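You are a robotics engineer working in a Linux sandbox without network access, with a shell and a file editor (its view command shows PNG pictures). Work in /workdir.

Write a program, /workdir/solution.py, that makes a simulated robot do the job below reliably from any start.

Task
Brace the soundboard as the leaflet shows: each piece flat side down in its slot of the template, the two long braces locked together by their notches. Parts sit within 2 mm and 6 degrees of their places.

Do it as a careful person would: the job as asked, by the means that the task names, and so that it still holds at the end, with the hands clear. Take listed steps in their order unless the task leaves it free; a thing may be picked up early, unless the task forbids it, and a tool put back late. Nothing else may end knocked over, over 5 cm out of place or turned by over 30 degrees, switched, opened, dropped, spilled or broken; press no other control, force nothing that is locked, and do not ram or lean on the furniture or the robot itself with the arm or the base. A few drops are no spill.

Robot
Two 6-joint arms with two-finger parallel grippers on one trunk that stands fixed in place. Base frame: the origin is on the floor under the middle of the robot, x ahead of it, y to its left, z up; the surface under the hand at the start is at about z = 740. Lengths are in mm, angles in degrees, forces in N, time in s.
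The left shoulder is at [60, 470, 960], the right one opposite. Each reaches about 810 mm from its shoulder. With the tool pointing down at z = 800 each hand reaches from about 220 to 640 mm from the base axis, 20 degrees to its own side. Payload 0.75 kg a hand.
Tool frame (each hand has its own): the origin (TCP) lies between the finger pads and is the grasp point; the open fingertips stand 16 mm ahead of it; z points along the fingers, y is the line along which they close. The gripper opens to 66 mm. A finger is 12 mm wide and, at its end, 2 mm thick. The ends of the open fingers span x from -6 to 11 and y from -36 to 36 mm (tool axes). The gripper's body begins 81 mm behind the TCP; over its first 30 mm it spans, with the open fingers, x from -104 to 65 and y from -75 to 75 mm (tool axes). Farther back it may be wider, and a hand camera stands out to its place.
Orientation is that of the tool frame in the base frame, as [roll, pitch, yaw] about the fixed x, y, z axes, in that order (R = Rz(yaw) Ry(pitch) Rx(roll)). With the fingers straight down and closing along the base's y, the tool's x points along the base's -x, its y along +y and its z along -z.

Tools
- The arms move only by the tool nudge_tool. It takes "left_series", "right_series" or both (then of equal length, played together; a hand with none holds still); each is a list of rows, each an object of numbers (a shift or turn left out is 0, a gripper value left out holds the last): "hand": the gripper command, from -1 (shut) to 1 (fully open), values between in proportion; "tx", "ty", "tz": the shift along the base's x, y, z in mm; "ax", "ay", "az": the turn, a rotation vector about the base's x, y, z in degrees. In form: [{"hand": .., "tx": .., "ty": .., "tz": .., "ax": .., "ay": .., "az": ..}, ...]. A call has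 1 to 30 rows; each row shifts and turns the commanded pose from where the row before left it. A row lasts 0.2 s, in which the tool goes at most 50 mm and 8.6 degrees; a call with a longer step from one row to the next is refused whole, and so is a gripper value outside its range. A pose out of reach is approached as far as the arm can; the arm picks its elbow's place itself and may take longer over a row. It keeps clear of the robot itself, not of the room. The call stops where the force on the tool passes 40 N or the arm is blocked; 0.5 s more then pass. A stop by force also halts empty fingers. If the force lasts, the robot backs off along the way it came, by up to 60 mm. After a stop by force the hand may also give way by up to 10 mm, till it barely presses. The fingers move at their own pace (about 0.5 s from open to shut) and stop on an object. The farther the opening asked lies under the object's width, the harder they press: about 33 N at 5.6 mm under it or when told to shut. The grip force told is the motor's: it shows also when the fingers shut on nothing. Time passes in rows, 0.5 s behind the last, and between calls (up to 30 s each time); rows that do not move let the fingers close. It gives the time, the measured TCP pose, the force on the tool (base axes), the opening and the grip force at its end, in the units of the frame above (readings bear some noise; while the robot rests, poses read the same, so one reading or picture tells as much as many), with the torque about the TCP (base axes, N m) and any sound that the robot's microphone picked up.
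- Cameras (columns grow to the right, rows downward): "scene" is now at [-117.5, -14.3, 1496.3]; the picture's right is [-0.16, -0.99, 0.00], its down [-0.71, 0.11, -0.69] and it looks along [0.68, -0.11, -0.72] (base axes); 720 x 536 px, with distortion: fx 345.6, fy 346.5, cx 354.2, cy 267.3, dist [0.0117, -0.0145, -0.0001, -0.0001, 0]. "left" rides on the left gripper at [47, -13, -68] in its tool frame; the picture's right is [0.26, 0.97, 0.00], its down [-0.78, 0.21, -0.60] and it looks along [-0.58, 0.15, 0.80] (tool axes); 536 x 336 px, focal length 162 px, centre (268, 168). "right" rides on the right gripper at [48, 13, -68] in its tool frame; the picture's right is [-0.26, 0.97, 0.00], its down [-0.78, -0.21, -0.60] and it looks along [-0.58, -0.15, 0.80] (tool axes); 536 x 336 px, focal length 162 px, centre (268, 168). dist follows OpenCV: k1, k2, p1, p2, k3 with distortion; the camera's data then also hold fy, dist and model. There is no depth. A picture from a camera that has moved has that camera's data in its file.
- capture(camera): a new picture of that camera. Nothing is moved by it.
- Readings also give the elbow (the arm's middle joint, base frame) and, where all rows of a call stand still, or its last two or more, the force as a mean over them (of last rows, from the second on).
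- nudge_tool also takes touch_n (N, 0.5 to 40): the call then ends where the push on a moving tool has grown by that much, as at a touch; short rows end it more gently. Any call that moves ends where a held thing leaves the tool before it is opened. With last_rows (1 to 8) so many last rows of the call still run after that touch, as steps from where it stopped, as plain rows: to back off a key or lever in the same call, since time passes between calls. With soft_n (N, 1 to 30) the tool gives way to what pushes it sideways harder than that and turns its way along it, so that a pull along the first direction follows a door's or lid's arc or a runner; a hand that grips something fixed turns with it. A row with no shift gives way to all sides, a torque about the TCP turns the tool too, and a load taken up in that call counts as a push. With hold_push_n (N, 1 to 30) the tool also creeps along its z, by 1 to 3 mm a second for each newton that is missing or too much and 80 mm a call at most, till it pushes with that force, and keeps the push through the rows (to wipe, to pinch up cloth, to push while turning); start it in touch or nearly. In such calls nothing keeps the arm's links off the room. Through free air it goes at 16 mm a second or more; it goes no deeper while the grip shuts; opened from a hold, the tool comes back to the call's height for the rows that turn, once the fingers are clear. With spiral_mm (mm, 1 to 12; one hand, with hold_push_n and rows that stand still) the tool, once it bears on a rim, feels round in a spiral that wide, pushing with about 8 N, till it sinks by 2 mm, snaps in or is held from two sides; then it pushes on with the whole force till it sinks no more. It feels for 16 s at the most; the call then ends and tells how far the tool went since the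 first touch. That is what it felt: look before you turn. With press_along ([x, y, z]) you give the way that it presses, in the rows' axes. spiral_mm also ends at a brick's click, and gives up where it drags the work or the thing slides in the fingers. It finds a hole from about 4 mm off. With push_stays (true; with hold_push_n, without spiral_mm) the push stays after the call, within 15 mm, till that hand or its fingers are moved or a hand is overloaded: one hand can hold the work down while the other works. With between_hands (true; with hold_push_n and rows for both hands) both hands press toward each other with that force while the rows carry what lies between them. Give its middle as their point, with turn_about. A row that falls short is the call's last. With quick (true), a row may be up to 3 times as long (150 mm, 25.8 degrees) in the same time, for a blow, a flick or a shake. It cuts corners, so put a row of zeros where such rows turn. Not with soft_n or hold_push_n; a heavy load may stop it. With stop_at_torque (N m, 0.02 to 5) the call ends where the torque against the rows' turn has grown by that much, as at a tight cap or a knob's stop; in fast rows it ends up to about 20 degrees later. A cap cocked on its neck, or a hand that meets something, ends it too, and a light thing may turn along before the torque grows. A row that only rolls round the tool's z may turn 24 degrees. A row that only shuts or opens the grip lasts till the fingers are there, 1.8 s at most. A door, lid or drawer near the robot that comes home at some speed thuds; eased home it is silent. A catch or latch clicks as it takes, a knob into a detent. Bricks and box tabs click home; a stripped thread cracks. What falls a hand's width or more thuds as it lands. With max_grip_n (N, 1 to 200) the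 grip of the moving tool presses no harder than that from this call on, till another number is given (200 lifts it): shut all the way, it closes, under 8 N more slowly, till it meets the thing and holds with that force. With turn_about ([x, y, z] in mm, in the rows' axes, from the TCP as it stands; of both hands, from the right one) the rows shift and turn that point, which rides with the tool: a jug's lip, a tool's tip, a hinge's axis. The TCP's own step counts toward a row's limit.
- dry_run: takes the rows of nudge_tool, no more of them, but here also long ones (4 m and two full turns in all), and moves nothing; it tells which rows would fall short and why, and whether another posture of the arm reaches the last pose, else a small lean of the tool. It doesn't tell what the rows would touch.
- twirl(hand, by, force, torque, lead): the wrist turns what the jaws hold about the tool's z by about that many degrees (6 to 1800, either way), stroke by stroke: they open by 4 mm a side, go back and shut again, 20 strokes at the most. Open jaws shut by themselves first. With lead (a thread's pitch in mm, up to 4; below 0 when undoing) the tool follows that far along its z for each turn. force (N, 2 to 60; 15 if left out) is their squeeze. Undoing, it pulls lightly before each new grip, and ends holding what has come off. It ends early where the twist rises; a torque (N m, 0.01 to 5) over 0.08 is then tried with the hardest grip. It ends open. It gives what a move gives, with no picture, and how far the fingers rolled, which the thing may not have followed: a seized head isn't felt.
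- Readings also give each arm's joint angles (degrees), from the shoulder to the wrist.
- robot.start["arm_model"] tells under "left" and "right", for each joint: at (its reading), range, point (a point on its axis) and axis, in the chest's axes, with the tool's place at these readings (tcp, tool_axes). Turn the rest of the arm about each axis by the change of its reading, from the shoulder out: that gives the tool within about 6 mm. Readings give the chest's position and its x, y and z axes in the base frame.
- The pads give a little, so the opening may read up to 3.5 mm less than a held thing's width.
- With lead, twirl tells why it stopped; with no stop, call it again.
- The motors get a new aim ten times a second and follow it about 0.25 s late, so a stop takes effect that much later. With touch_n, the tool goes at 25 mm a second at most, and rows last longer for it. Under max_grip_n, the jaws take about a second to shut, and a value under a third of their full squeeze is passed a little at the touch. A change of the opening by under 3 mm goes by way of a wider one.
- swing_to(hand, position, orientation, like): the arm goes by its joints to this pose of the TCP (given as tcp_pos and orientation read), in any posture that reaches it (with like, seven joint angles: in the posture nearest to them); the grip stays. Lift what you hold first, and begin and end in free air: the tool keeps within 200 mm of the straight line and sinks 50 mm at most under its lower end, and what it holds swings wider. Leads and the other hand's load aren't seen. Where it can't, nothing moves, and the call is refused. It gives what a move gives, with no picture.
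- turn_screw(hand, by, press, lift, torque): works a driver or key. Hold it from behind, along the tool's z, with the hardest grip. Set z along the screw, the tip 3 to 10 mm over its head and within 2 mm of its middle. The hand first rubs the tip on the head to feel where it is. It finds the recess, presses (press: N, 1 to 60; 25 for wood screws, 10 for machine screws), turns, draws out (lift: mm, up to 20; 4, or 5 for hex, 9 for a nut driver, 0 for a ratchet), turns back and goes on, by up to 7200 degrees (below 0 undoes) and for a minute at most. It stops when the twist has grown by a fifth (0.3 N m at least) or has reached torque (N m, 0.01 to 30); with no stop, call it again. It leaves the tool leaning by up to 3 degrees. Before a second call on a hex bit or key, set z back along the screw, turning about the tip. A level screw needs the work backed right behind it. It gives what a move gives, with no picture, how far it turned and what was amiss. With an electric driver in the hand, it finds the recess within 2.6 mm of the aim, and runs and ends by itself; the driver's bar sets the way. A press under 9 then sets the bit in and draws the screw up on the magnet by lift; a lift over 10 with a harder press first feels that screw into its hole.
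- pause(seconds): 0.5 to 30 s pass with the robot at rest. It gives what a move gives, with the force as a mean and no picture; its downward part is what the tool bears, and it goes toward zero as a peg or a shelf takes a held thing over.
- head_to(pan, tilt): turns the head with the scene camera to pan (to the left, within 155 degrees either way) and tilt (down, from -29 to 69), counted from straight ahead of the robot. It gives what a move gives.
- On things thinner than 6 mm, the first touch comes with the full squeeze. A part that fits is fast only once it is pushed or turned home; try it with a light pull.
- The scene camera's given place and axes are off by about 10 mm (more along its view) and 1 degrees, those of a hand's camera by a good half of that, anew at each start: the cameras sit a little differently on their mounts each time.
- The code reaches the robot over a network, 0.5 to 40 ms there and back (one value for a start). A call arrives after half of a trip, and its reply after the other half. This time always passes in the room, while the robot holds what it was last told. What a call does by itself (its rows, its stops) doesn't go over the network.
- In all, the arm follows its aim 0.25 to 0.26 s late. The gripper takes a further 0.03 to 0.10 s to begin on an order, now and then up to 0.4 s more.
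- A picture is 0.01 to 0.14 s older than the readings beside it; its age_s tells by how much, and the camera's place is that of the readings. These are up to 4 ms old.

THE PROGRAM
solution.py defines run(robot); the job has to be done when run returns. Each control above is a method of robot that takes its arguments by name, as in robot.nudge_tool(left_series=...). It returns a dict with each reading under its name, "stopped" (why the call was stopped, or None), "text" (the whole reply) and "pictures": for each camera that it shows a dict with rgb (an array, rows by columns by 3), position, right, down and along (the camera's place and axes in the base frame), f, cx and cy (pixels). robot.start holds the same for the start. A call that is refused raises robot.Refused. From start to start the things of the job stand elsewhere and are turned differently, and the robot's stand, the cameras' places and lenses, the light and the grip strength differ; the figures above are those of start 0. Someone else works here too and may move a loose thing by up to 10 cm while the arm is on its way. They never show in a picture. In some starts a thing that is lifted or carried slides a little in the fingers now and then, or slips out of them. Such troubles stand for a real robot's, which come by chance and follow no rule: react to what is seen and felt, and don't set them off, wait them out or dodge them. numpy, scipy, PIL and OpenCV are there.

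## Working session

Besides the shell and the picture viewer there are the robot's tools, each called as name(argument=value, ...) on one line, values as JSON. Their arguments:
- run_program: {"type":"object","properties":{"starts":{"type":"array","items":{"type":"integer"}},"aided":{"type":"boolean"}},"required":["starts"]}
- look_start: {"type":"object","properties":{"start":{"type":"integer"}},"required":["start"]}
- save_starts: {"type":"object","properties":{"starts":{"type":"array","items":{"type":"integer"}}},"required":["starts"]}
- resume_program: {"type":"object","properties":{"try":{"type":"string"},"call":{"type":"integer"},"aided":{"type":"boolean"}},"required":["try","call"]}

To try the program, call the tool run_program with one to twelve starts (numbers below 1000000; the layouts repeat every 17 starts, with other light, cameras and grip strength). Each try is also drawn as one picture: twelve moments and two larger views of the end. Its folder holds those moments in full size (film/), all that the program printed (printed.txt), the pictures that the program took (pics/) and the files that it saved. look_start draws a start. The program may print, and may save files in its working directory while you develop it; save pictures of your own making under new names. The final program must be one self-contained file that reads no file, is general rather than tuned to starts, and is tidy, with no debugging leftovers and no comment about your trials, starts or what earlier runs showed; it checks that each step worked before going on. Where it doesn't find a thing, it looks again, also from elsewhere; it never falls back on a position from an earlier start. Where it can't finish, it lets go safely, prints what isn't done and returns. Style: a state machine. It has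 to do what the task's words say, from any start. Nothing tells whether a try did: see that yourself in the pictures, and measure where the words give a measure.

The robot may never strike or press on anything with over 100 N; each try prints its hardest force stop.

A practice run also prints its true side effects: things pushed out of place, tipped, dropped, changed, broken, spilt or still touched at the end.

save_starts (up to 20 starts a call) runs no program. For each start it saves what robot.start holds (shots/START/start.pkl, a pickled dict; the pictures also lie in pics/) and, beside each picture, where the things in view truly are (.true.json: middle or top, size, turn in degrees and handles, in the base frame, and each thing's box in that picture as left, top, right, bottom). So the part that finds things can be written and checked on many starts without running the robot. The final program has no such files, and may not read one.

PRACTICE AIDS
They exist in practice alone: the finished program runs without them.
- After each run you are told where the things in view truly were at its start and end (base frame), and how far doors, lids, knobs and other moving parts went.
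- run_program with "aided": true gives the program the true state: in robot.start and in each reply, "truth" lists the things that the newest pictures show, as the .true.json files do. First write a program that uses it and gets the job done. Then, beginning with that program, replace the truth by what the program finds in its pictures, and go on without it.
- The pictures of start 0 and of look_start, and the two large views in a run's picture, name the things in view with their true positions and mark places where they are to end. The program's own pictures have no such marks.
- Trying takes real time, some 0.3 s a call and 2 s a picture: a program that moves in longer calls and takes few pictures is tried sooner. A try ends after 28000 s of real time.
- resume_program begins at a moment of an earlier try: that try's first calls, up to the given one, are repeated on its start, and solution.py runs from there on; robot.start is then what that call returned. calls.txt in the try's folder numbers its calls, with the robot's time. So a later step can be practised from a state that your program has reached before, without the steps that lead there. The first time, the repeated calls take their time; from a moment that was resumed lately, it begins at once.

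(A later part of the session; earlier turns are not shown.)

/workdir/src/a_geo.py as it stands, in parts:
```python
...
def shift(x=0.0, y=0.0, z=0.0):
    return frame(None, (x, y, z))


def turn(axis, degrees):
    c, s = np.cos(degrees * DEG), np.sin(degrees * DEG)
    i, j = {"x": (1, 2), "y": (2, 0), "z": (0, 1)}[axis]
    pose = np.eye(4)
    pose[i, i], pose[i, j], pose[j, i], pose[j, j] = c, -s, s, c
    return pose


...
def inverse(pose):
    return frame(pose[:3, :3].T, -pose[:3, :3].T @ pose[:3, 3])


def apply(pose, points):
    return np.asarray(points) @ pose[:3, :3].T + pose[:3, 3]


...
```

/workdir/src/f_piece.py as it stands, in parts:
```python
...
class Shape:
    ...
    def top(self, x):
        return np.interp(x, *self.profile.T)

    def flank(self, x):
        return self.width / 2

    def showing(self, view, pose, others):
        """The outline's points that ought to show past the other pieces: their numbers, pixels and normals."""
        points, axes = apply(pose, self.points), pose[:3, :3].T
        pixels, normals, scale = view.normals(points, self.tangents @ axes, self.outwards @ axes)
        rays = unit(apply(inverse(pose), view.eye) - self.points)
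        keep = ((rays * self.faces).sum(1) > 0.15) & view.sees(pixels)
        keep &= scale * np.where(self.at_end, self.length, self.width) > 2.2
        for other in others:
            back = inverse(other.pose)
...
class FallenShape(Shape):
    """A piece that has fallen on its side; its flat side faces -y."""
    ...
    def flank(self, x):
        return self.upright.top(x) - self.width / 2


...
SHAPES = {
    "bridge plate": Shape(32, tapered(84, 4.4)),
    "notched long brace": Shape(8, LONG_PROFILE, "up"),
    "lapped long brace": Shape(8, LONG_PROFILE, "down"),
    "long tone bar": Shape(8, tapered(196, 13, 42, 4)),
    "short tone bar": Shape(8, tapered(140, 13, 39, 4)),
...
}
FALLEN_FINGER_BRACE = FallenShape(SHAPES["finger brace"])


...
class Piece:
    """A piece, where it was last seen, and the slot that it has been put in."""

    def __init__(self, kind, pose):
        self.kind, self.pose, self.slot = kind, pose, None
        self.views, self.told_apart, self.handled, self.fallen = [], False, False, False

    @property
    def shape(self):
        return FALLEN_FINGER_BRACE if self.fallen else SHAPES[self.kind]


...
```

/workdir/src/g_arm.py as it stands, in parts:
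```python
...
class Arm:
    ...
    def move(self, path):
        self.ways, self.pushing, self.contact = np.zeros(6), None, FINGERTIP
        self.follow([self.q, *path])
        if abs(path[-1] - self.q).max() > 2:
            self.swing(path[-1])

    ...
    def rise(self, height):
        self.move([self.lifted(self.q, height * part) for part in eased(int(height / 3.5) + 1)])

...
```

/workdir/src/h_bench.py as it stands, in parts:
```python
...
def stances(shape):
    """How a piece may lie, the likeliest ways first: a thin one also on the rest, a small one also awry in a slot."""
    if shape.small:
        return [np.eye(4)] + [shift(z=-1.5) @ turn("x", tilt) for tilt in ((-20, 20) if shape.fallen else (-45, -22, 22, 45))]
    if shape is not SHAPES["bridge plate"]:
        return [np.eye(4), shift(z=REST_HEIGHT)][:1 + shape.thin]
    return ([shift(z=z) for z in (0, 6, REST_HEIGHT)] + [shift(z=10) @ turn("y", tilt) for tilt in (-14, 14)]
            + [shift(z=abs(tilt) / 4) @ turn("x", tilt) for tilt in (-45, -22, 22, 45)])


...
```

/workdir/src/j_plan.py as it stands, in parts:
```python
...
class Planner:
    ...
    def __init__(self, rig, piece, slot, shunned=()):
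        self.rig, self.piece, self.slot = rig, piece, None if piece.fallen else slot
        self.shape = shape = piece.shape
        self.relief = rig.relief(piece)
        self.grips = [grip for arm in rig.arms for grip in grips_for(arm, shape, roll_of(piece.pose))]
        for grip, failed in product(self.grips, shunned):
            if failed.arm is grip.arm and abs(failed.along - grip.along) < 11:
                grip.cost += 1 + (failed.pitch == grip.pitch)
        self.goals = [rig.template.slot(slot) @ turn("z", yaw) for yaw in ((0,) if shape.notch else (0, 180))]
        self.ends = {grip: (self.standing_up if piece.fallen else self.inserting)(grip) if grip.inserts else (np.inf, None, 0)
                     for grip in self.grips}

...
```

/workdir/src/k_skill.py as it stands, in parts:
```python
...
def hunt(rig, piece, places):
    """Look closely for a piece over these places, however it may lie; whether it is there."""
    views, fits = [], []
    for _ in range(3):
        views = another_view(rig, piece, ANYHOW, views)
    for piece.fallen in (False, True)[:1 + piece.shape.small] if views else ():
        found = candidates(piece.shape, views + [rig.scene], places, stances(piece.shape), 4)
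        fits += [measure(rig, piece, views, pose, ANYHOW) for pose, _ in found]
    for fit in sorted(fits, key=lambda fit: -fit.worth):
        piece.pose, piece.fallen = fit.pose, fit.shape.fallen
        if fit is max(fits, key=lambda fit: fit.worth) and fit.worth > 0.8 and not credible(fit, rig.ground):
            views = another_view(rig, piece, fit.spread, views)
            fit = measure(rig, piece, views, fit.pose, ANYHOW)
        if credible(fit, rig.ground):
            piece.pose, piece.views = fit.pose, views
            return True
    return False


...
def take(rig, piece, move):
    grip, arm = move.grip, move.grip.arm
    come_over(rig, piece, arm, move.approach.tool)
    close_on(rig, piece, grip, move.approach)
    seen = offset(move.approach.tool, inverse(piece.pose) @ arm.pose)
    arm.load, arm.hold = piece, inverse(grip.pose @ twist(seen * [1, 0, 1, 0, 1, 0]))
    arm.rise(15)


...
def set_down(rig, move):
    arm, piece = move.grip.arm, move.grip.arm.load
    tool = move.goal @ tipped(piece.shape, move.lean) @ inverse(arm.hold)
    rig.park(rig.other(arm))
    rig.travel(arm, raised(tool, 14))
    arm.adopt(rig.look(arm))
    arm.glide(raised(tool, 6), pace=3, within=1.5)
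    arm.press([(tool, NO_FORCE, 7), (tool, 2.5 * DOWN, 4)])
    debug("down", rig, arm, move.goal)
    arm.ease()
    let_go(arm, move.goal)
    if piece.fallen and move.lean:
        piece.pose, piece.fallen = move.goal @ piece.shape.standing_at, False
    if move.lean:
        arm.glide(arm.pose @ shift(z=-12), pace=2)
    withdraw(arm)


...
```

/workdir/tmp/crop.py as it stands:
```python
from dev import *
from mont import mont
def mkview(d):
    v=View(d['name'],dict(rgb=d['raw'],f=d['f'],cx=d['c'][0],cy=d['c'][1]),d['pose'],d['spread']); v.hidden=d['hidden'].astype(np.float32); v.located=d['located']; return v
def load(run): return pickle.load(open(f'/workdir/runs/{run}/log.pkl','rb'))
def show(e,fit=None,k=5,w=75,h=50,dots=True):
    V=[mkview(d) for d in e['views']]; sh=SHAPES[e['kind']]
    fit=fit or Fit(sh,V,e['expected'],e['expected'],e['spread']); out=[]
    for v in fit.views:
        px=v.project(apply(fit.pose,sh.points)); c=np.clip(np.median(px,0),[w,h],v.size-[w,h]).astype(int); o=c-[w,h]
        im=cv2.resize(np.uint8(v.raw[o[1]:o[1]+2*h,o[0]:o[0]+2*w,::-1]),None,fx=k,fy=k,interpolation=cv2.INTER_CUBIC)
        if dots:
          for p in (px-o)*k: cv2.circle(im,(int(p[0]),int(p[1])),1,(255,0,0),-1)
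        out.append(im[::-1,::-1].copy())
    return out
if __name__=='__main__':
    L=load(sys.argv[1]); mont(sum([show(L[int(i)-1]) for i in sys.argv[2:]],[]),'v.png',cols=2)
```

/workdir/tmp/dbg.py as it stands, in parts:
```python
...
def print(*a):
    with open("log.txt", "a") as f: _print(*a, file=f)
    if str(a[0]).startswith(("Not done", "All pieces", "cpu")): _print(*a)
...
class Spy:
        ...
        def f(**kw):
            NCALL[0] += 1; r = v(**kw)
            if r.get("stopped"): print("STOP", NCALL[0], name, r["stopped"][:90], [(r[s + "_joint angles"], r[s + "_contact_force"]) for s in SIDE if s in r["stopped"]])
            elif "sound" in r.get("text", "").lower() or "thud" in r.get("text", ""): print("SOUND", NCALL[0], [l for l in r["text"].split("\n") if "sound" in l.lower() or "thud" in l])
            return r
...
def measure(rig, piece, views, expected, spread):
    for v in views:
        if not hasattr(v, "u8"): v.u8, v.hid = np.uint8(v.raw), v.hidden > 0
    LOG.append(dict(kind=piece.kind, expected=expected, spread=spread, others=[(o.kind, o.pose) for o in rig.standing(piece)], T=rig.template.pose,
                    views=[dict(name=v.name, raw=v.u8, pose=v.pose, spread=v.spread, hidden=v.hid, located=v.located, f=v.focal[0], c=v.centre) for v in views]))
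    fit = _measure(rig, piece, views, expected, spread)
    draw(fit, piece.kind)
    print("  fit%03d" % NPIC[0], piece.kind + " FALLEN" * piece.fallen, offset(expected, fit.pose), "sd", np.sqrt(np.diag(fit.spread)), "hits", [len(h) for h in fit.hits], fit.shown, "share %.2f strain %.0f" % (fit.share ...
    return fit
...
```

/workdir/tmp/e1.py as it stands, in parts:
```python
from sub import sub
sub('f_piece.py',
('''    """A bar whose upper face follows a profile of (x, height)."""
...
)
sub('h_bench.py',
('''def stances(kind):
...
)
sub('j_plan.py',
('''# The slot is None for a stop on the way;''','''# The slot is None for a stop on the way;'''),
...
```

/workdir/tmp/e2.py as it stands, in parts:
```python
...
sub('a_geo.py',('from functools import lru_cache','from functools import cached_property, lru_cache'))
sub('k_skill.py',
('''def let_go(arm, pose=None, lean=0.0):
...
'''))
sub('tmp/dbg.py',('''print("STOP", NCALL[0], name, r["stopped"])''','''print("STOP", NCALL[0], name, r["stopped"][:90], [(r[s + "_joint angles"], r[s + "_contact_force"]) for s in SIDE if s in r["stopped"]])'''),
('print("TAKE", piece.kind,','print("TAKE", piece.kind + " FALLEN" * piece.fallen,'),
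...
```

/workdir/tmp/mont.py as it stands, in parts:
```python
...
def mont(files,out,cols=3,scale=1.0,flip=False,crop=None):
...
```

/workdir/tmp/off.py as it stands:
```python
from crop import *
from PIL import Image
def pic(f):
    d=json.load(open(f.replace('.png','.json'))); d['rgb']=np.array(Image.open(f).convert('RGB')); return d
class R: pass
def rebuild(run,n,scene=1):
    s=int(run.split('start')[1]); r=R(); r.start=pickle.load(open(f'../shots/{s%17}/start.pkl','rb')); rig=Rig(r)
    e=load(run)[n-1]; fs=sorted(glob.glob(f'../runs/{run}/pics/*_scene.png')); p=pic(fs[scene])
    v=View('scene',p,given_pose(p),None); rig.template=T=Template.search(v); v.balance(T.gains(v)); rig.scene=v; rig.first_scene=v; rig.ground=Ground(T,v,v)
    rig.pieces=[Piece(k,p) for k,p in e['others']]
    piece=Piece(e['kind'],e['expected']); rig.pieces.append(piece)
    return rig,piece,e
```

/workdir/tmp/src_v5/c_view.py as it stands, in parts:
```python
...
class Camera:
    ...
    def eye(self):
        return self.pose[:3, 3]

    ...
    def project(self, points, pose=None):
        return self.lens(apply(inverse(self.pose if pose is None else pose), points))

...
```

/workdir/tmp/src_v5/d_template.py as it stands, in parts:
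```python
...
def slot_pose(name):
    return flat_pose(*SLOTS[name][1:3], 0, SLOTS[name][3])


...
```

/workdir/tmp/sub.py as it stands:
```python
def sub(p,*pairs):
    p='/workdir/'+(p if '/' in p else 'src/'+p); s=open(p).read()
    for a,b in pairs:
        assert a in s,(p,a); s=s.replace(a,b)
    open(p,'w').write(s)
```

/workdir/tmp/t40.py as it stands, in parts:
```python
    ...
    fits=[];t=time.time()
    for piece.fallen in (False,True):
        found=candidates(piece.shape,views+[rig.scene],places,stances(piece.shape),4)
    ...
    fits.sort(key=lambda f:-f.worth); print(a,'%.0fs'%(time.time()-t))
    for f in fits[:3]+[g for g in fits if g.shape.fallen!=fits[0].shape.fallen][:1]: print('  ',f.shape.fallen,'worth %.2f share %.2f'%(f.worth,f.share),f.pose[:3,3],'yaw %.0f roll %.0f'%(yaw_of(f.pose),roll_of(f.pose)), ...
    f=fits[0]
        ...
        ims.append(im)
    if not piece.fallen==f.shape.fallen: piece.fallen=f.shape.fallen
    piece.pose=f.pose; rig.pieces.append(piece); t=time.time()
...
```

View /workdir/tmp/v.png

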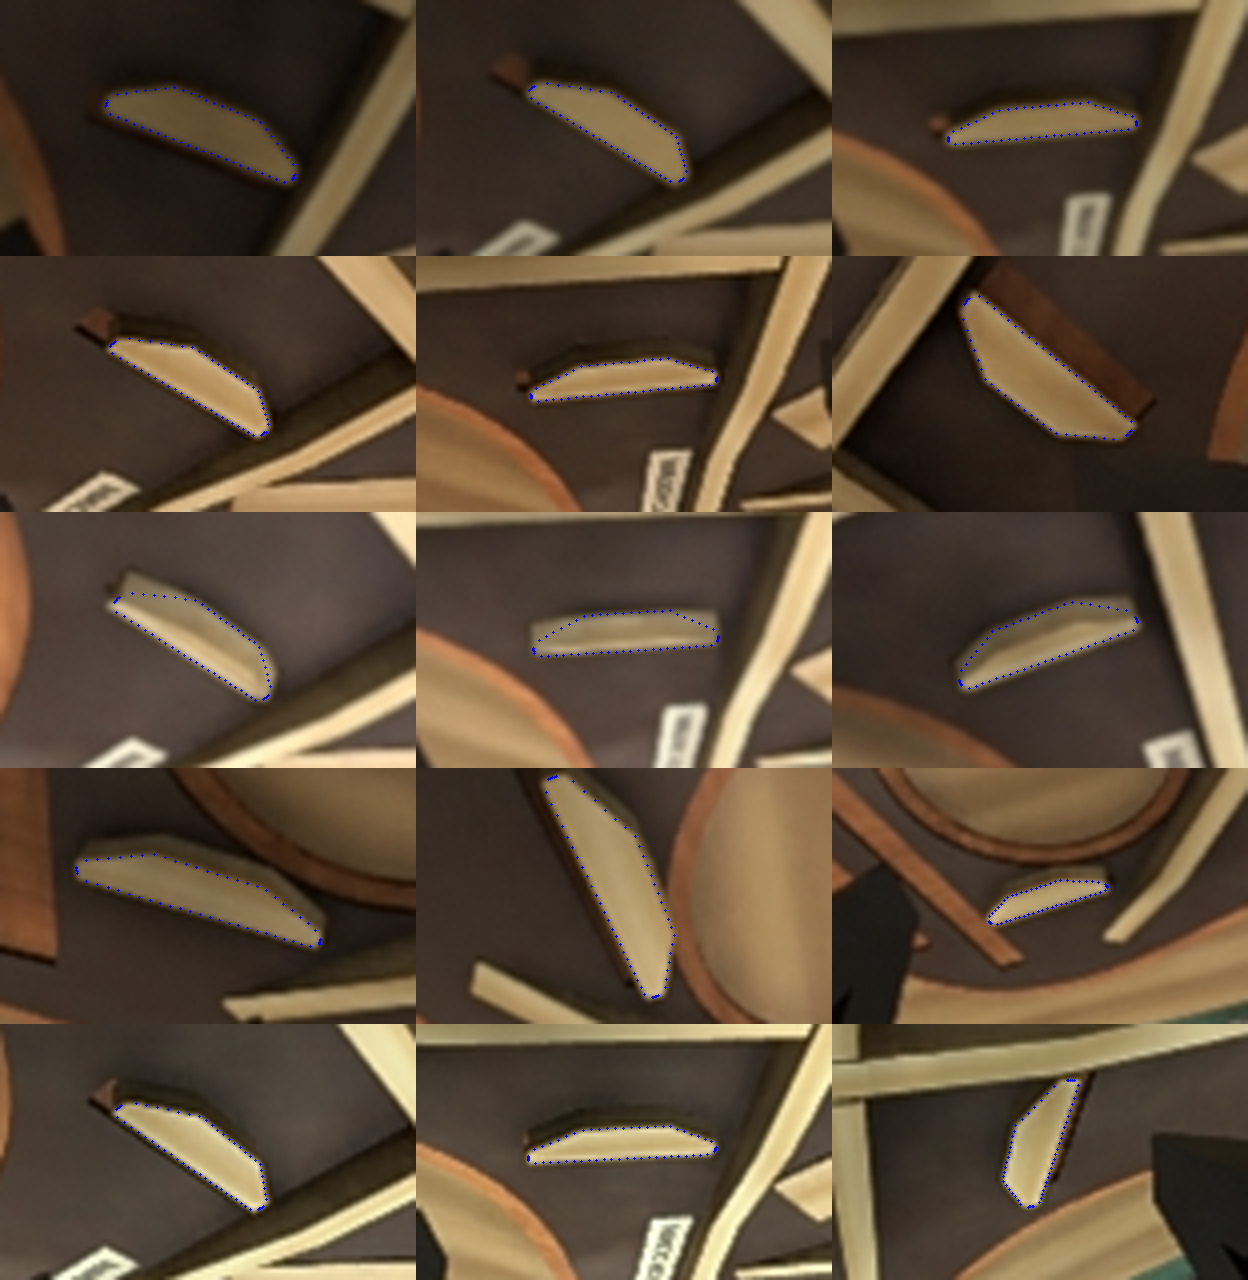

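```bash
cd /workdir/tmp && cat > e3.py <<'E'
from sub import sub
sub('f_piece.py',
('''    def flank(self, x):
        return self.upright.top(x) - self.width / 2
''','''    def flank(self, x):
        return self.upright.top(x) - self.width / 2

    def half_fallen(self):
        """The upright shape with this outline, for a piece that leans so far that its side is brighter than its top."""
        shape, back = copy.copy(self.upright), turn("x", 90) @ shift(y=self.width / 2, z=-self.height / 2)
        shape.points = apply(back, self.points) * [-1, -1, 1]
        shape.faces, shape.outwards, shape.tangents = np.array([self.faces, self.outwards, self.tangents]) @ back[:3, :3].T * [-1, -1, 1]
        shape.at_end, shape.coarse, shape.yaws = self.at_end, self.coarse, 360
        return shape
'''),
('''FALLEN_FINGER_BRACE = FallenShape(SHAPES["finger brace"])
''','''FALLEN = FallenShape(SHAPES["finger brace"])
HALF_FALLEN = FALLEN.half_fallen()
'''),
('''    """A piece, where it was last seen, and the slot that it has been put in."""
''','''    """A piece, where it was last seen, and the slot that it has been put in. One that isn't upright has a posture."""
'''),
('''        self.kind, self.pose, self.slot = kind, pose, None
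        self.views, self.told_apart, self.handled, self.fallen = [], False, False, False
''','''        self.kind, self.pose, self.slot, self.posture = kind, pose, None, None
        self.views, self.told_apart, self.handled = [], False, False
'''),
('return FALLEN_FINGER_BRACE if self.fallen else SHAPES[self.kind]','return self.posture or SHAPES[self.kind]'),
)
sub('h_bench.py',
('''        return [np.eye(4)] + [shift(z=-1.5) @ turn("x", tilt) for tilt in ((-20, 20) if shape.fallen else (-45, -22, 22, 45))]
''','''        rolls = {FALLEN: (-20, 0, 20), HALF_FALLEN: (40, 50, 60)}.get(shape, (0, -22, 22, -45, 45))
        return [shift(z=-1.0 * bool(roll)) @ turn("x", roll) for roll in rolls]
'''))
sub('j_plan.py',('None if piece.fallen else slot','None if piece.shape.fallen else slot'),('self.standing_up if piece.fallen','self.standing_up if shape.fallen'))
sub('k_skill.py',
('for piece.fallen in (False, True)[:1 + piece.shape.small] if views else ():','for piece.posture in () if not views else (None, HALF_FALLEN, FALLEN) if piece.shape.small else (None,):'),
('''    for fit in sorted(fits, key=lambda fit: -fit.worth):
        piece.pose, piece.fallen = fit.pose, fit.shape.fallen
        if fit is max(fits, key=lambda fit: fit.worth) and fit.worth''','''    for rank, fit in enumerate(sorted(fits, key=lambda fit: -fit.worth)):
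        piece.pose, piece.posture = fit.pose, fit.shape if fit.shape in (HALF_FALLEN, FALLEN) else None
        if not rank and fit.worth'''),
('''    if piece.fallen and move.lean:
        piece.pose, piece.fallen = move.goal @ piece.shape.standing_at, False
''','''    if piece.shape.fallen and move.lean:
        piece.pose, piece.posture = move.goal @ piece.shape.standing_at, None
'''),
('''    arm.rise(15)
''','''    if piece.posture is HALF_FALLEN:
        piece.posture = None
    arm.rise(15)
'''))
sub('tmp/dbg.py',('" FALLEN" * piece.fallen','{FALLEN: " FALLEN", HALF_FALLEN: " HALF"}.get(piece.posture, "")'))
sub('tmp/t40.py',('for piece.fallen in (False,True)','for piece.posture in (None,HALF_FALLEN,FALLEN)'),("if not piece.fallen==f.shape.fallen: piece.fallen=f.shape.fallen","piece.posture=f.shape"),("f.shape.fallen,'worth","{FALLEN:'F',HALF_FALLEN:'H'}.get(f.shape,'U'),'worth"),("if g.shape.fallen!=fits[0].shape.fallen","if g.shape is not fits[0].shape"))
E
python e3.py; python t40.py 123:55 122:52 125:85
```

```text
123:55 5s
   H worth 0.98 share 1.00 [528.57 -86.28 759.81] yaw 46 roll 50 False merit 0.20
   H worth 0.75 share 0.78 [ 559.36 -105.4   759.3 ] yaw -45 roll 75 True merit 0.87
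   F worth 0.75 share 0.78 [ 556.31 -108.51  754.51] yaw 135 roll -16 True merit 0.87
   F worth 0.75 share 0.78 [ 556.31 -108.51  754.51] yaw 135 roll -16 True merit 0.87
   plan 3.8 0s ('Grip', 'right', 0, 28, 'far lower finger brace', array([ 552.73, -107.03,  755.  ]), -44, np.float64(13.5))
122:52 5s
   F worth 0.99 share 1.00 [ 568.72 -116.67  757.79] yaw 136 roll -2 True merit 0.94
   H worth 0.99 share 1.00 [ 572.48 -112.84  761.46] yaw -44 roll 88 True merit 0.94
   F worth 0.98 share 1.00 [ 568.75 -116.65  757.78] yaw 136 roll -2 True merit 0.94
   H worth 0.99 share 1.00 [ 572.48 -112.84  761.46] yaw -44 roll 88 True merit 0.94
   plan 7.5 1s ('Grip', 'right', 180, 20, None, array([454.33,  -4.17, 757.8 ]), -179, 0)
   then 1.9 ('TurningGrip', 'right', 270, 41, None, array([333.34,  -5.29, 740.  ]), 76)
125:85 5s
   F worth 0.98 share 1.00 [597.07 -98.65 757.68] yaw 90 roll -0 True merit 0.93
   F worth 0.97 share 1.00 [597.12 -98.64 757.66] yaw 90 roll -1 True merit 0.93
   F worth 0.95 share 1.00 [597.14 -98.64 757.66] yaw 90 roll -1 True merit 0.93
   U worth 0.85 share 0.89 [596.79 -50.03 759.41] yaw 139 roll -3 False merit 0.55
   plan 2.0 0s ('TurningGrip', 'right', 90, -36, None, array([375.18,  34.99, 740.  ]), -90, 76)
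```

```bash
cd /workdir/tmp && cat > t41.py <<'E'
from off import *
ims=[]
L=load('020_start123')
for n in (55,54):
  e=L[n-1]
  for d in e['views'][-3:]:
    v=mkview(d); k,w,h=6,36,24; c=np.clip(v.project(np.array([[556,-108.5,761.]]))[0],[w,h],v.size-[w,h]).astype(int); o=c-[w,h]
    im=cv2.resize(np.uint8(v.raw[o[1]:o[1]+2*h,o[0]:o[0]+2*w,::-1]),None,fx=k,fy=k,interpolation=cv2.INTER_CUBIC)
    s=e['T']@slot_pose('far lower finger brace'); px=v.project(apply(s,np.array([[-22.6,-4,2.8],[22.6,-4,2.8],[22.6,4,2.8],[-22.6,4,2.8]])))
    for p in (px-o)*k: cv2.circle(im,(int(p[0]),int(p[1])),2,(255,0,0),-1)
    print(apply(inverse(s),v.eye)); ims.append(im)
mont(ims,'v.png',cols=3)
E
python t41.py
```

```text
[ 81.05 -69.54  99.67]
[  13.76 -124.89   98.67]
[-23.73 -69.48 140.06]
[-57.5   -7.65 112.93]
[ -16.88 -106.53   96.99]
[ 56.54 -70.88 115.01]
```

View /workdir/tmp/v.png

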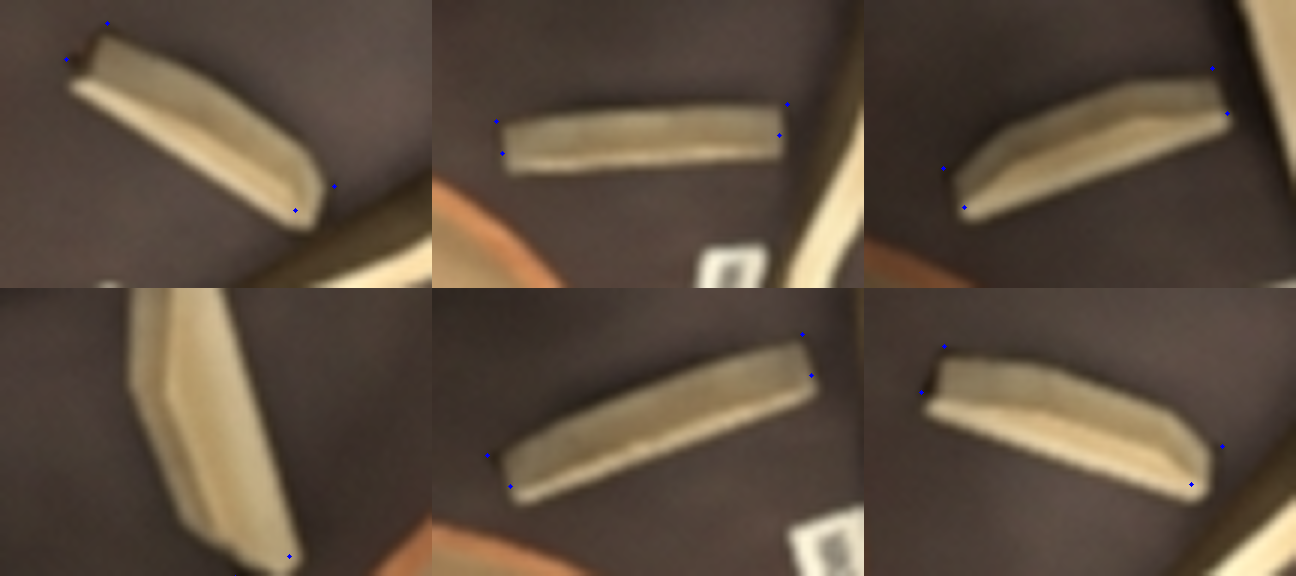

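```bash
cd /workdir; wc -l src/*.py; ls runs | tail -5
```

```text
   108 src/a_geo.py
    46 src/b_kin.py
   141 src/c_view.py
   208 src/d_template.py
    95 src/e_solid.py
   255 src/f_piece.py
   292 src/g_arm.py
   155 src/h_bench.py
   191 src/i_rig.py
   256 src/j_plan.py
   386 src/k_skill.py
   223 src/l_job.py
  2356 total
020_start128
020_start129
020_start131
020_start133
020_start134
```

```bash
cd /workdir; cat src/l_job.py
```

```text
# ----------------------------------------------------------------------------
# The job, as a state machine: each state does one step and names the next
# ----------------------------------------------------------------------------

MOST_EFFORT = 24
MOST_ATTEMPTS = 4
MOST_PRESSES = 2
MOST_MENDS = 4
GLANCES = ((0, 50), (-25, 45), (25, 45), (0, 35))


class Job:
    def __init__(self, robot):
        self.rig = Rig(robot)
        self.piece = self.move = self.touching = self.goal = None
        self.effort = self.attempts = self.presses = self.mends = 0
        self.shunned, self.lost = [], []

    def run(self):
        state = self.prepare
        while state:
            try:
                state = state()
            except (Trouble, np.linalg.LinAlgError) as trouble:
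                print(f"Setback: {trouble}")
                self.effort += 1
                if isinstance(trouble, Lost) and self.piece in self.rig.standing():
                    self.forget(self.piece)
                state = self.recover if self.effort < MOST_EFFORT + 6 else None
        print("Not done: " + ", ".join(self.open_slots()) if self.open_slots() else "All pieces are in their slots.")

    def open_slots(self):
        return [name for name in SLOTS if all(piece.slot != name for piece in self.rig.pieces)]

    def forget(self, piece):
        self.rig.pieces.remove(piece)
        self.lost.append(piece)

    def unexplained(self):
        places = self.rig.ground.places()
        for piece in self.rig.pieces:
            places = beside(piece, places)
        return places

    def missing(self):
        kinds = Counter(kind for kind, *_ in SLOTS.values()) - Counter(piece.kind for piece in self.rig.pieces)
        return list(kinds.elements())

    def take_stock(self):
        self.rig.pieces += [piece for piece in survey(self.rig.scene, self.missing(), self.unexplained())
                            if all(norm((piece.pose - other.pose)[:2, 3]) > 12 for other in self.lost)]

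    def pinned(self):
        """Whether the piece is the notched brace, with the lapped one lying across it."""
        lapped = self.rig.long_brace("down")
        return (self.piece.shape.notch == "up" and lapped is not None
                and norm(apply(self.piece.pose - lapped.pose, (NOTCH_AT, 0, 0))) < 20)

    def stays(self, piece, views):
        """Whether a piece still lies well in its slot; if not, it is the next to be seen to."""
        slot, piece.slot = piece.slot, None
        others, self.piece = self.piece, piece
        if seated(self.rig, piece, piece.pose, views, 5.5):
            piece.slot, self.piece = slot, others
            return True
        print(f"Setback: the {piece.kind} has left its slot")
        self.mends, self.presses = self.mends + 1, 0
        return False

    # The states

    def prepare(self):
        rig = self.rig
        if not rig.look_over_bench():
            pan, tilt = GLANCES[self.effort % len(GLANCES)]
            rig.call("head_to", pan=pan, tilt=tilt)
            raise Trouble("the template doesn't show")
        self.take_stock()
        for arm in rig.arms:
            rig.calibrate(arm)
        return self.survey

    def survey(self):
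        self.piece = None
        self.rig.look_over_bench()
        self.take_stock()
        return self.choose if self.open_slots() else self.review

    def choose(self):
        """Of the pieces for the next slot, one that has been moved already, or else the handiest."""
        rig, slot = self.rig, self.open_slots()[0]
        pieces = [piece for piece in rig.pieces if piece.kind == SLOTS[slot][0] and not piece.slot]
        if not pieces or (SLOTS[slot][0] in self.missing() and any(piece.handled for piece in self.lost)):
            return self.search
        pieces = [piece for piece in pieces if piece.handled] or pieces
        self.piece = min(pieces, key=lambda piece: Planner(rig, piece, slot).best()[0]) if pieces[1:] else pieces[0]
        return self.examine

    def search(self):
        kind, found = SLOTS[self.open_slots()[0]][0], list(heaps(self.unexplained()))
        if self.lost:
            found.sort(key=lambda places: np.linalg.norm(places - self.lost[-1].pose[:3, 3], axis=1).min())
        for places in found:
            piece = Piece(kind, shift(*places.mean(0)))
            if hunt(self.rig, piece, places):
                self.rig.pieces.append(piece)
                self.piece, piece.handled = piece, any(lost.handled for lost in self.lost)
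                self.lost = [lost for lost in self.lost if not lost.handled]
                return self.examine if piece.shape.notch else self.plan
        self.effort += 6
        raise Trouble(f"the {kind} isn't to be found")

    def examine(self):
        rig, piece = self.rig, self.piece
        if not piece.shape.thin:
            examine(rig, piece)
        elif not hunt(rig, piece, rig.ground.about(piece.pose[:3, 3], 28)):
            raise Lost(piece)
        return self.plan if piece.kind == SLOTS[self.open_slots()[0]][0] else self.choose

    def plan(self):
        self.effort += 1
        if self.effort > MOST_EFFORT or self.mends > MOST_MENDS:
            return self.finish
        planner = Planner(self.rig, self.piece, self.open_slots()[0], self.shunned)
        self.touching, self.move = planner.touching(), planner.best()[1]
        if self.touching and (self.presses < MOST_PRESSES or not self.move):
            return self.press
        if self.pinned():
            self.piece = self.rig.long_brace("down")
            self.piece.slot, self.move = None, Planner(self.rig, self.piece, self.piece.kind).aside()
        if not self.move:
            self.forget(self.piece)
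            raise Trouble(f"no hand can bring the {self.piece.kind} to its slot")
        return self.take

    def press(self):
        self.presses += 1
        self.goal = self.touching[0]
        press_home(self.rig, self.piece, *self.touching)
        return self.check

    def take(self):
        self.shunned.append(self.move.grip)
        take(self.rig, self.piece, self.move)
        self.shunned.pop()
        self.piece.handled, self.goal = True, self.move.goal
        self.attempts = self.presses = 0
        return self.insert if self.move.slot else self.set_down

    def set_down(self):
        set_down(self.rig, self.move)
        return self.survey

    def insert(self):
        self.attempts += 1
        Insertion(self.rig, self.move, self.attempts - 1).run()
        return self.check

    def check(self):
        rig, piece = self.rig, self.piece
        views = [rig.look(arm) for arm in rig.arms]
        if not seated(rig, piece, self.goal, views, 5.5 if self.presses else 3.5):
            print(f"Setback: the {piece.kind} isn't seated")
            if piece.shape.thin and not self.presses:
                self.shunned.append(self.move.grip)
            if piece.shape.notch == "down":
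                self.stays(rig.long_brace("up"), piece.views)
            return self.plan
        piece.slot, troubled = self.open_slots()[0], self.effort > 4
        self.effort, self.presses, self.shunned, self.lost = 0, 0, [], []
        return self.review if troubled else self.survey

    def review(self):
        """Make sure that nothing has been knocked out of its slot."""
        rig = self.rig
        views = [view for arm in rig.arms for view in rig.tour(arm, OVERVIEWS)]
        if not all(self.stays(piece, views) for slot in SLOTS for piece in rig.pieces if piece.slot == slot):
            return self.plan
        return self.survey if self.open_slots() else self.finish

    def recover(self):
        """Lift the hands off the work, and go on from what they hold."""
        rig = self.rig
        for arm in sorted(rig.arms, key=lambda arm: not arm.load):
            if arm.load and not arm.grips():
                arm.load.pose = arm.pose @ arm.hold
                self.forget(arm.load)
                arm.load = None
            if not arm.load and arm.reading("grasp_force") > 5:
                arm.set_fingers(arm.opening + 7)
            if arm.pose[2, 3] < FLOOR_Z + 45:
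                arm.rise(22)
            if not arm.load:
                arm.set_fingers(FULLY_OPEN)
        if any(arm.load for arm in rig.arms):
            again = self.move.slot and self.attempts < MOST_ATTEMPTS and self.effort < MOST_EFFORT
            return self.insert if again else self.put_aside
        if self.effort > MOST_EFFORT:
            return self.finish
        return self.survey if all(arm.fingertips for arm in rig.arms) else self.prepare

    def put_aside(self):
        """Set down a piece that doesn't go in from this grip; at worst, right where it is."""
        rig, arm = self.rig, self.move.grip.arm
        self.shunned.append(self.move.grip)
        move = Planner(rig, self.piece, self.open_slots()[0], self.shunned).aside(self.move) if self.move.slot else None
        if not move:
            pose, relief = arm.pose @ arm.hold, rig.relief()
            pose = flat_pose(*pose[:3, 3], yaw_of(pose))
            move = self.move._replace(slot=None, goal=raised(pose, -relief.over(relief.known, apply(pose, self.piece.shape.bulk)).min()))
        self.move = move
        return self.set_down

    def finish(self):
        self.effort = max(self.effort, MOST_EFFORT + 1)
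        for arm in self.rig.arms:
            self.rig.park(arm)
        return None


def run(robot):
    Job(robot).run()
```

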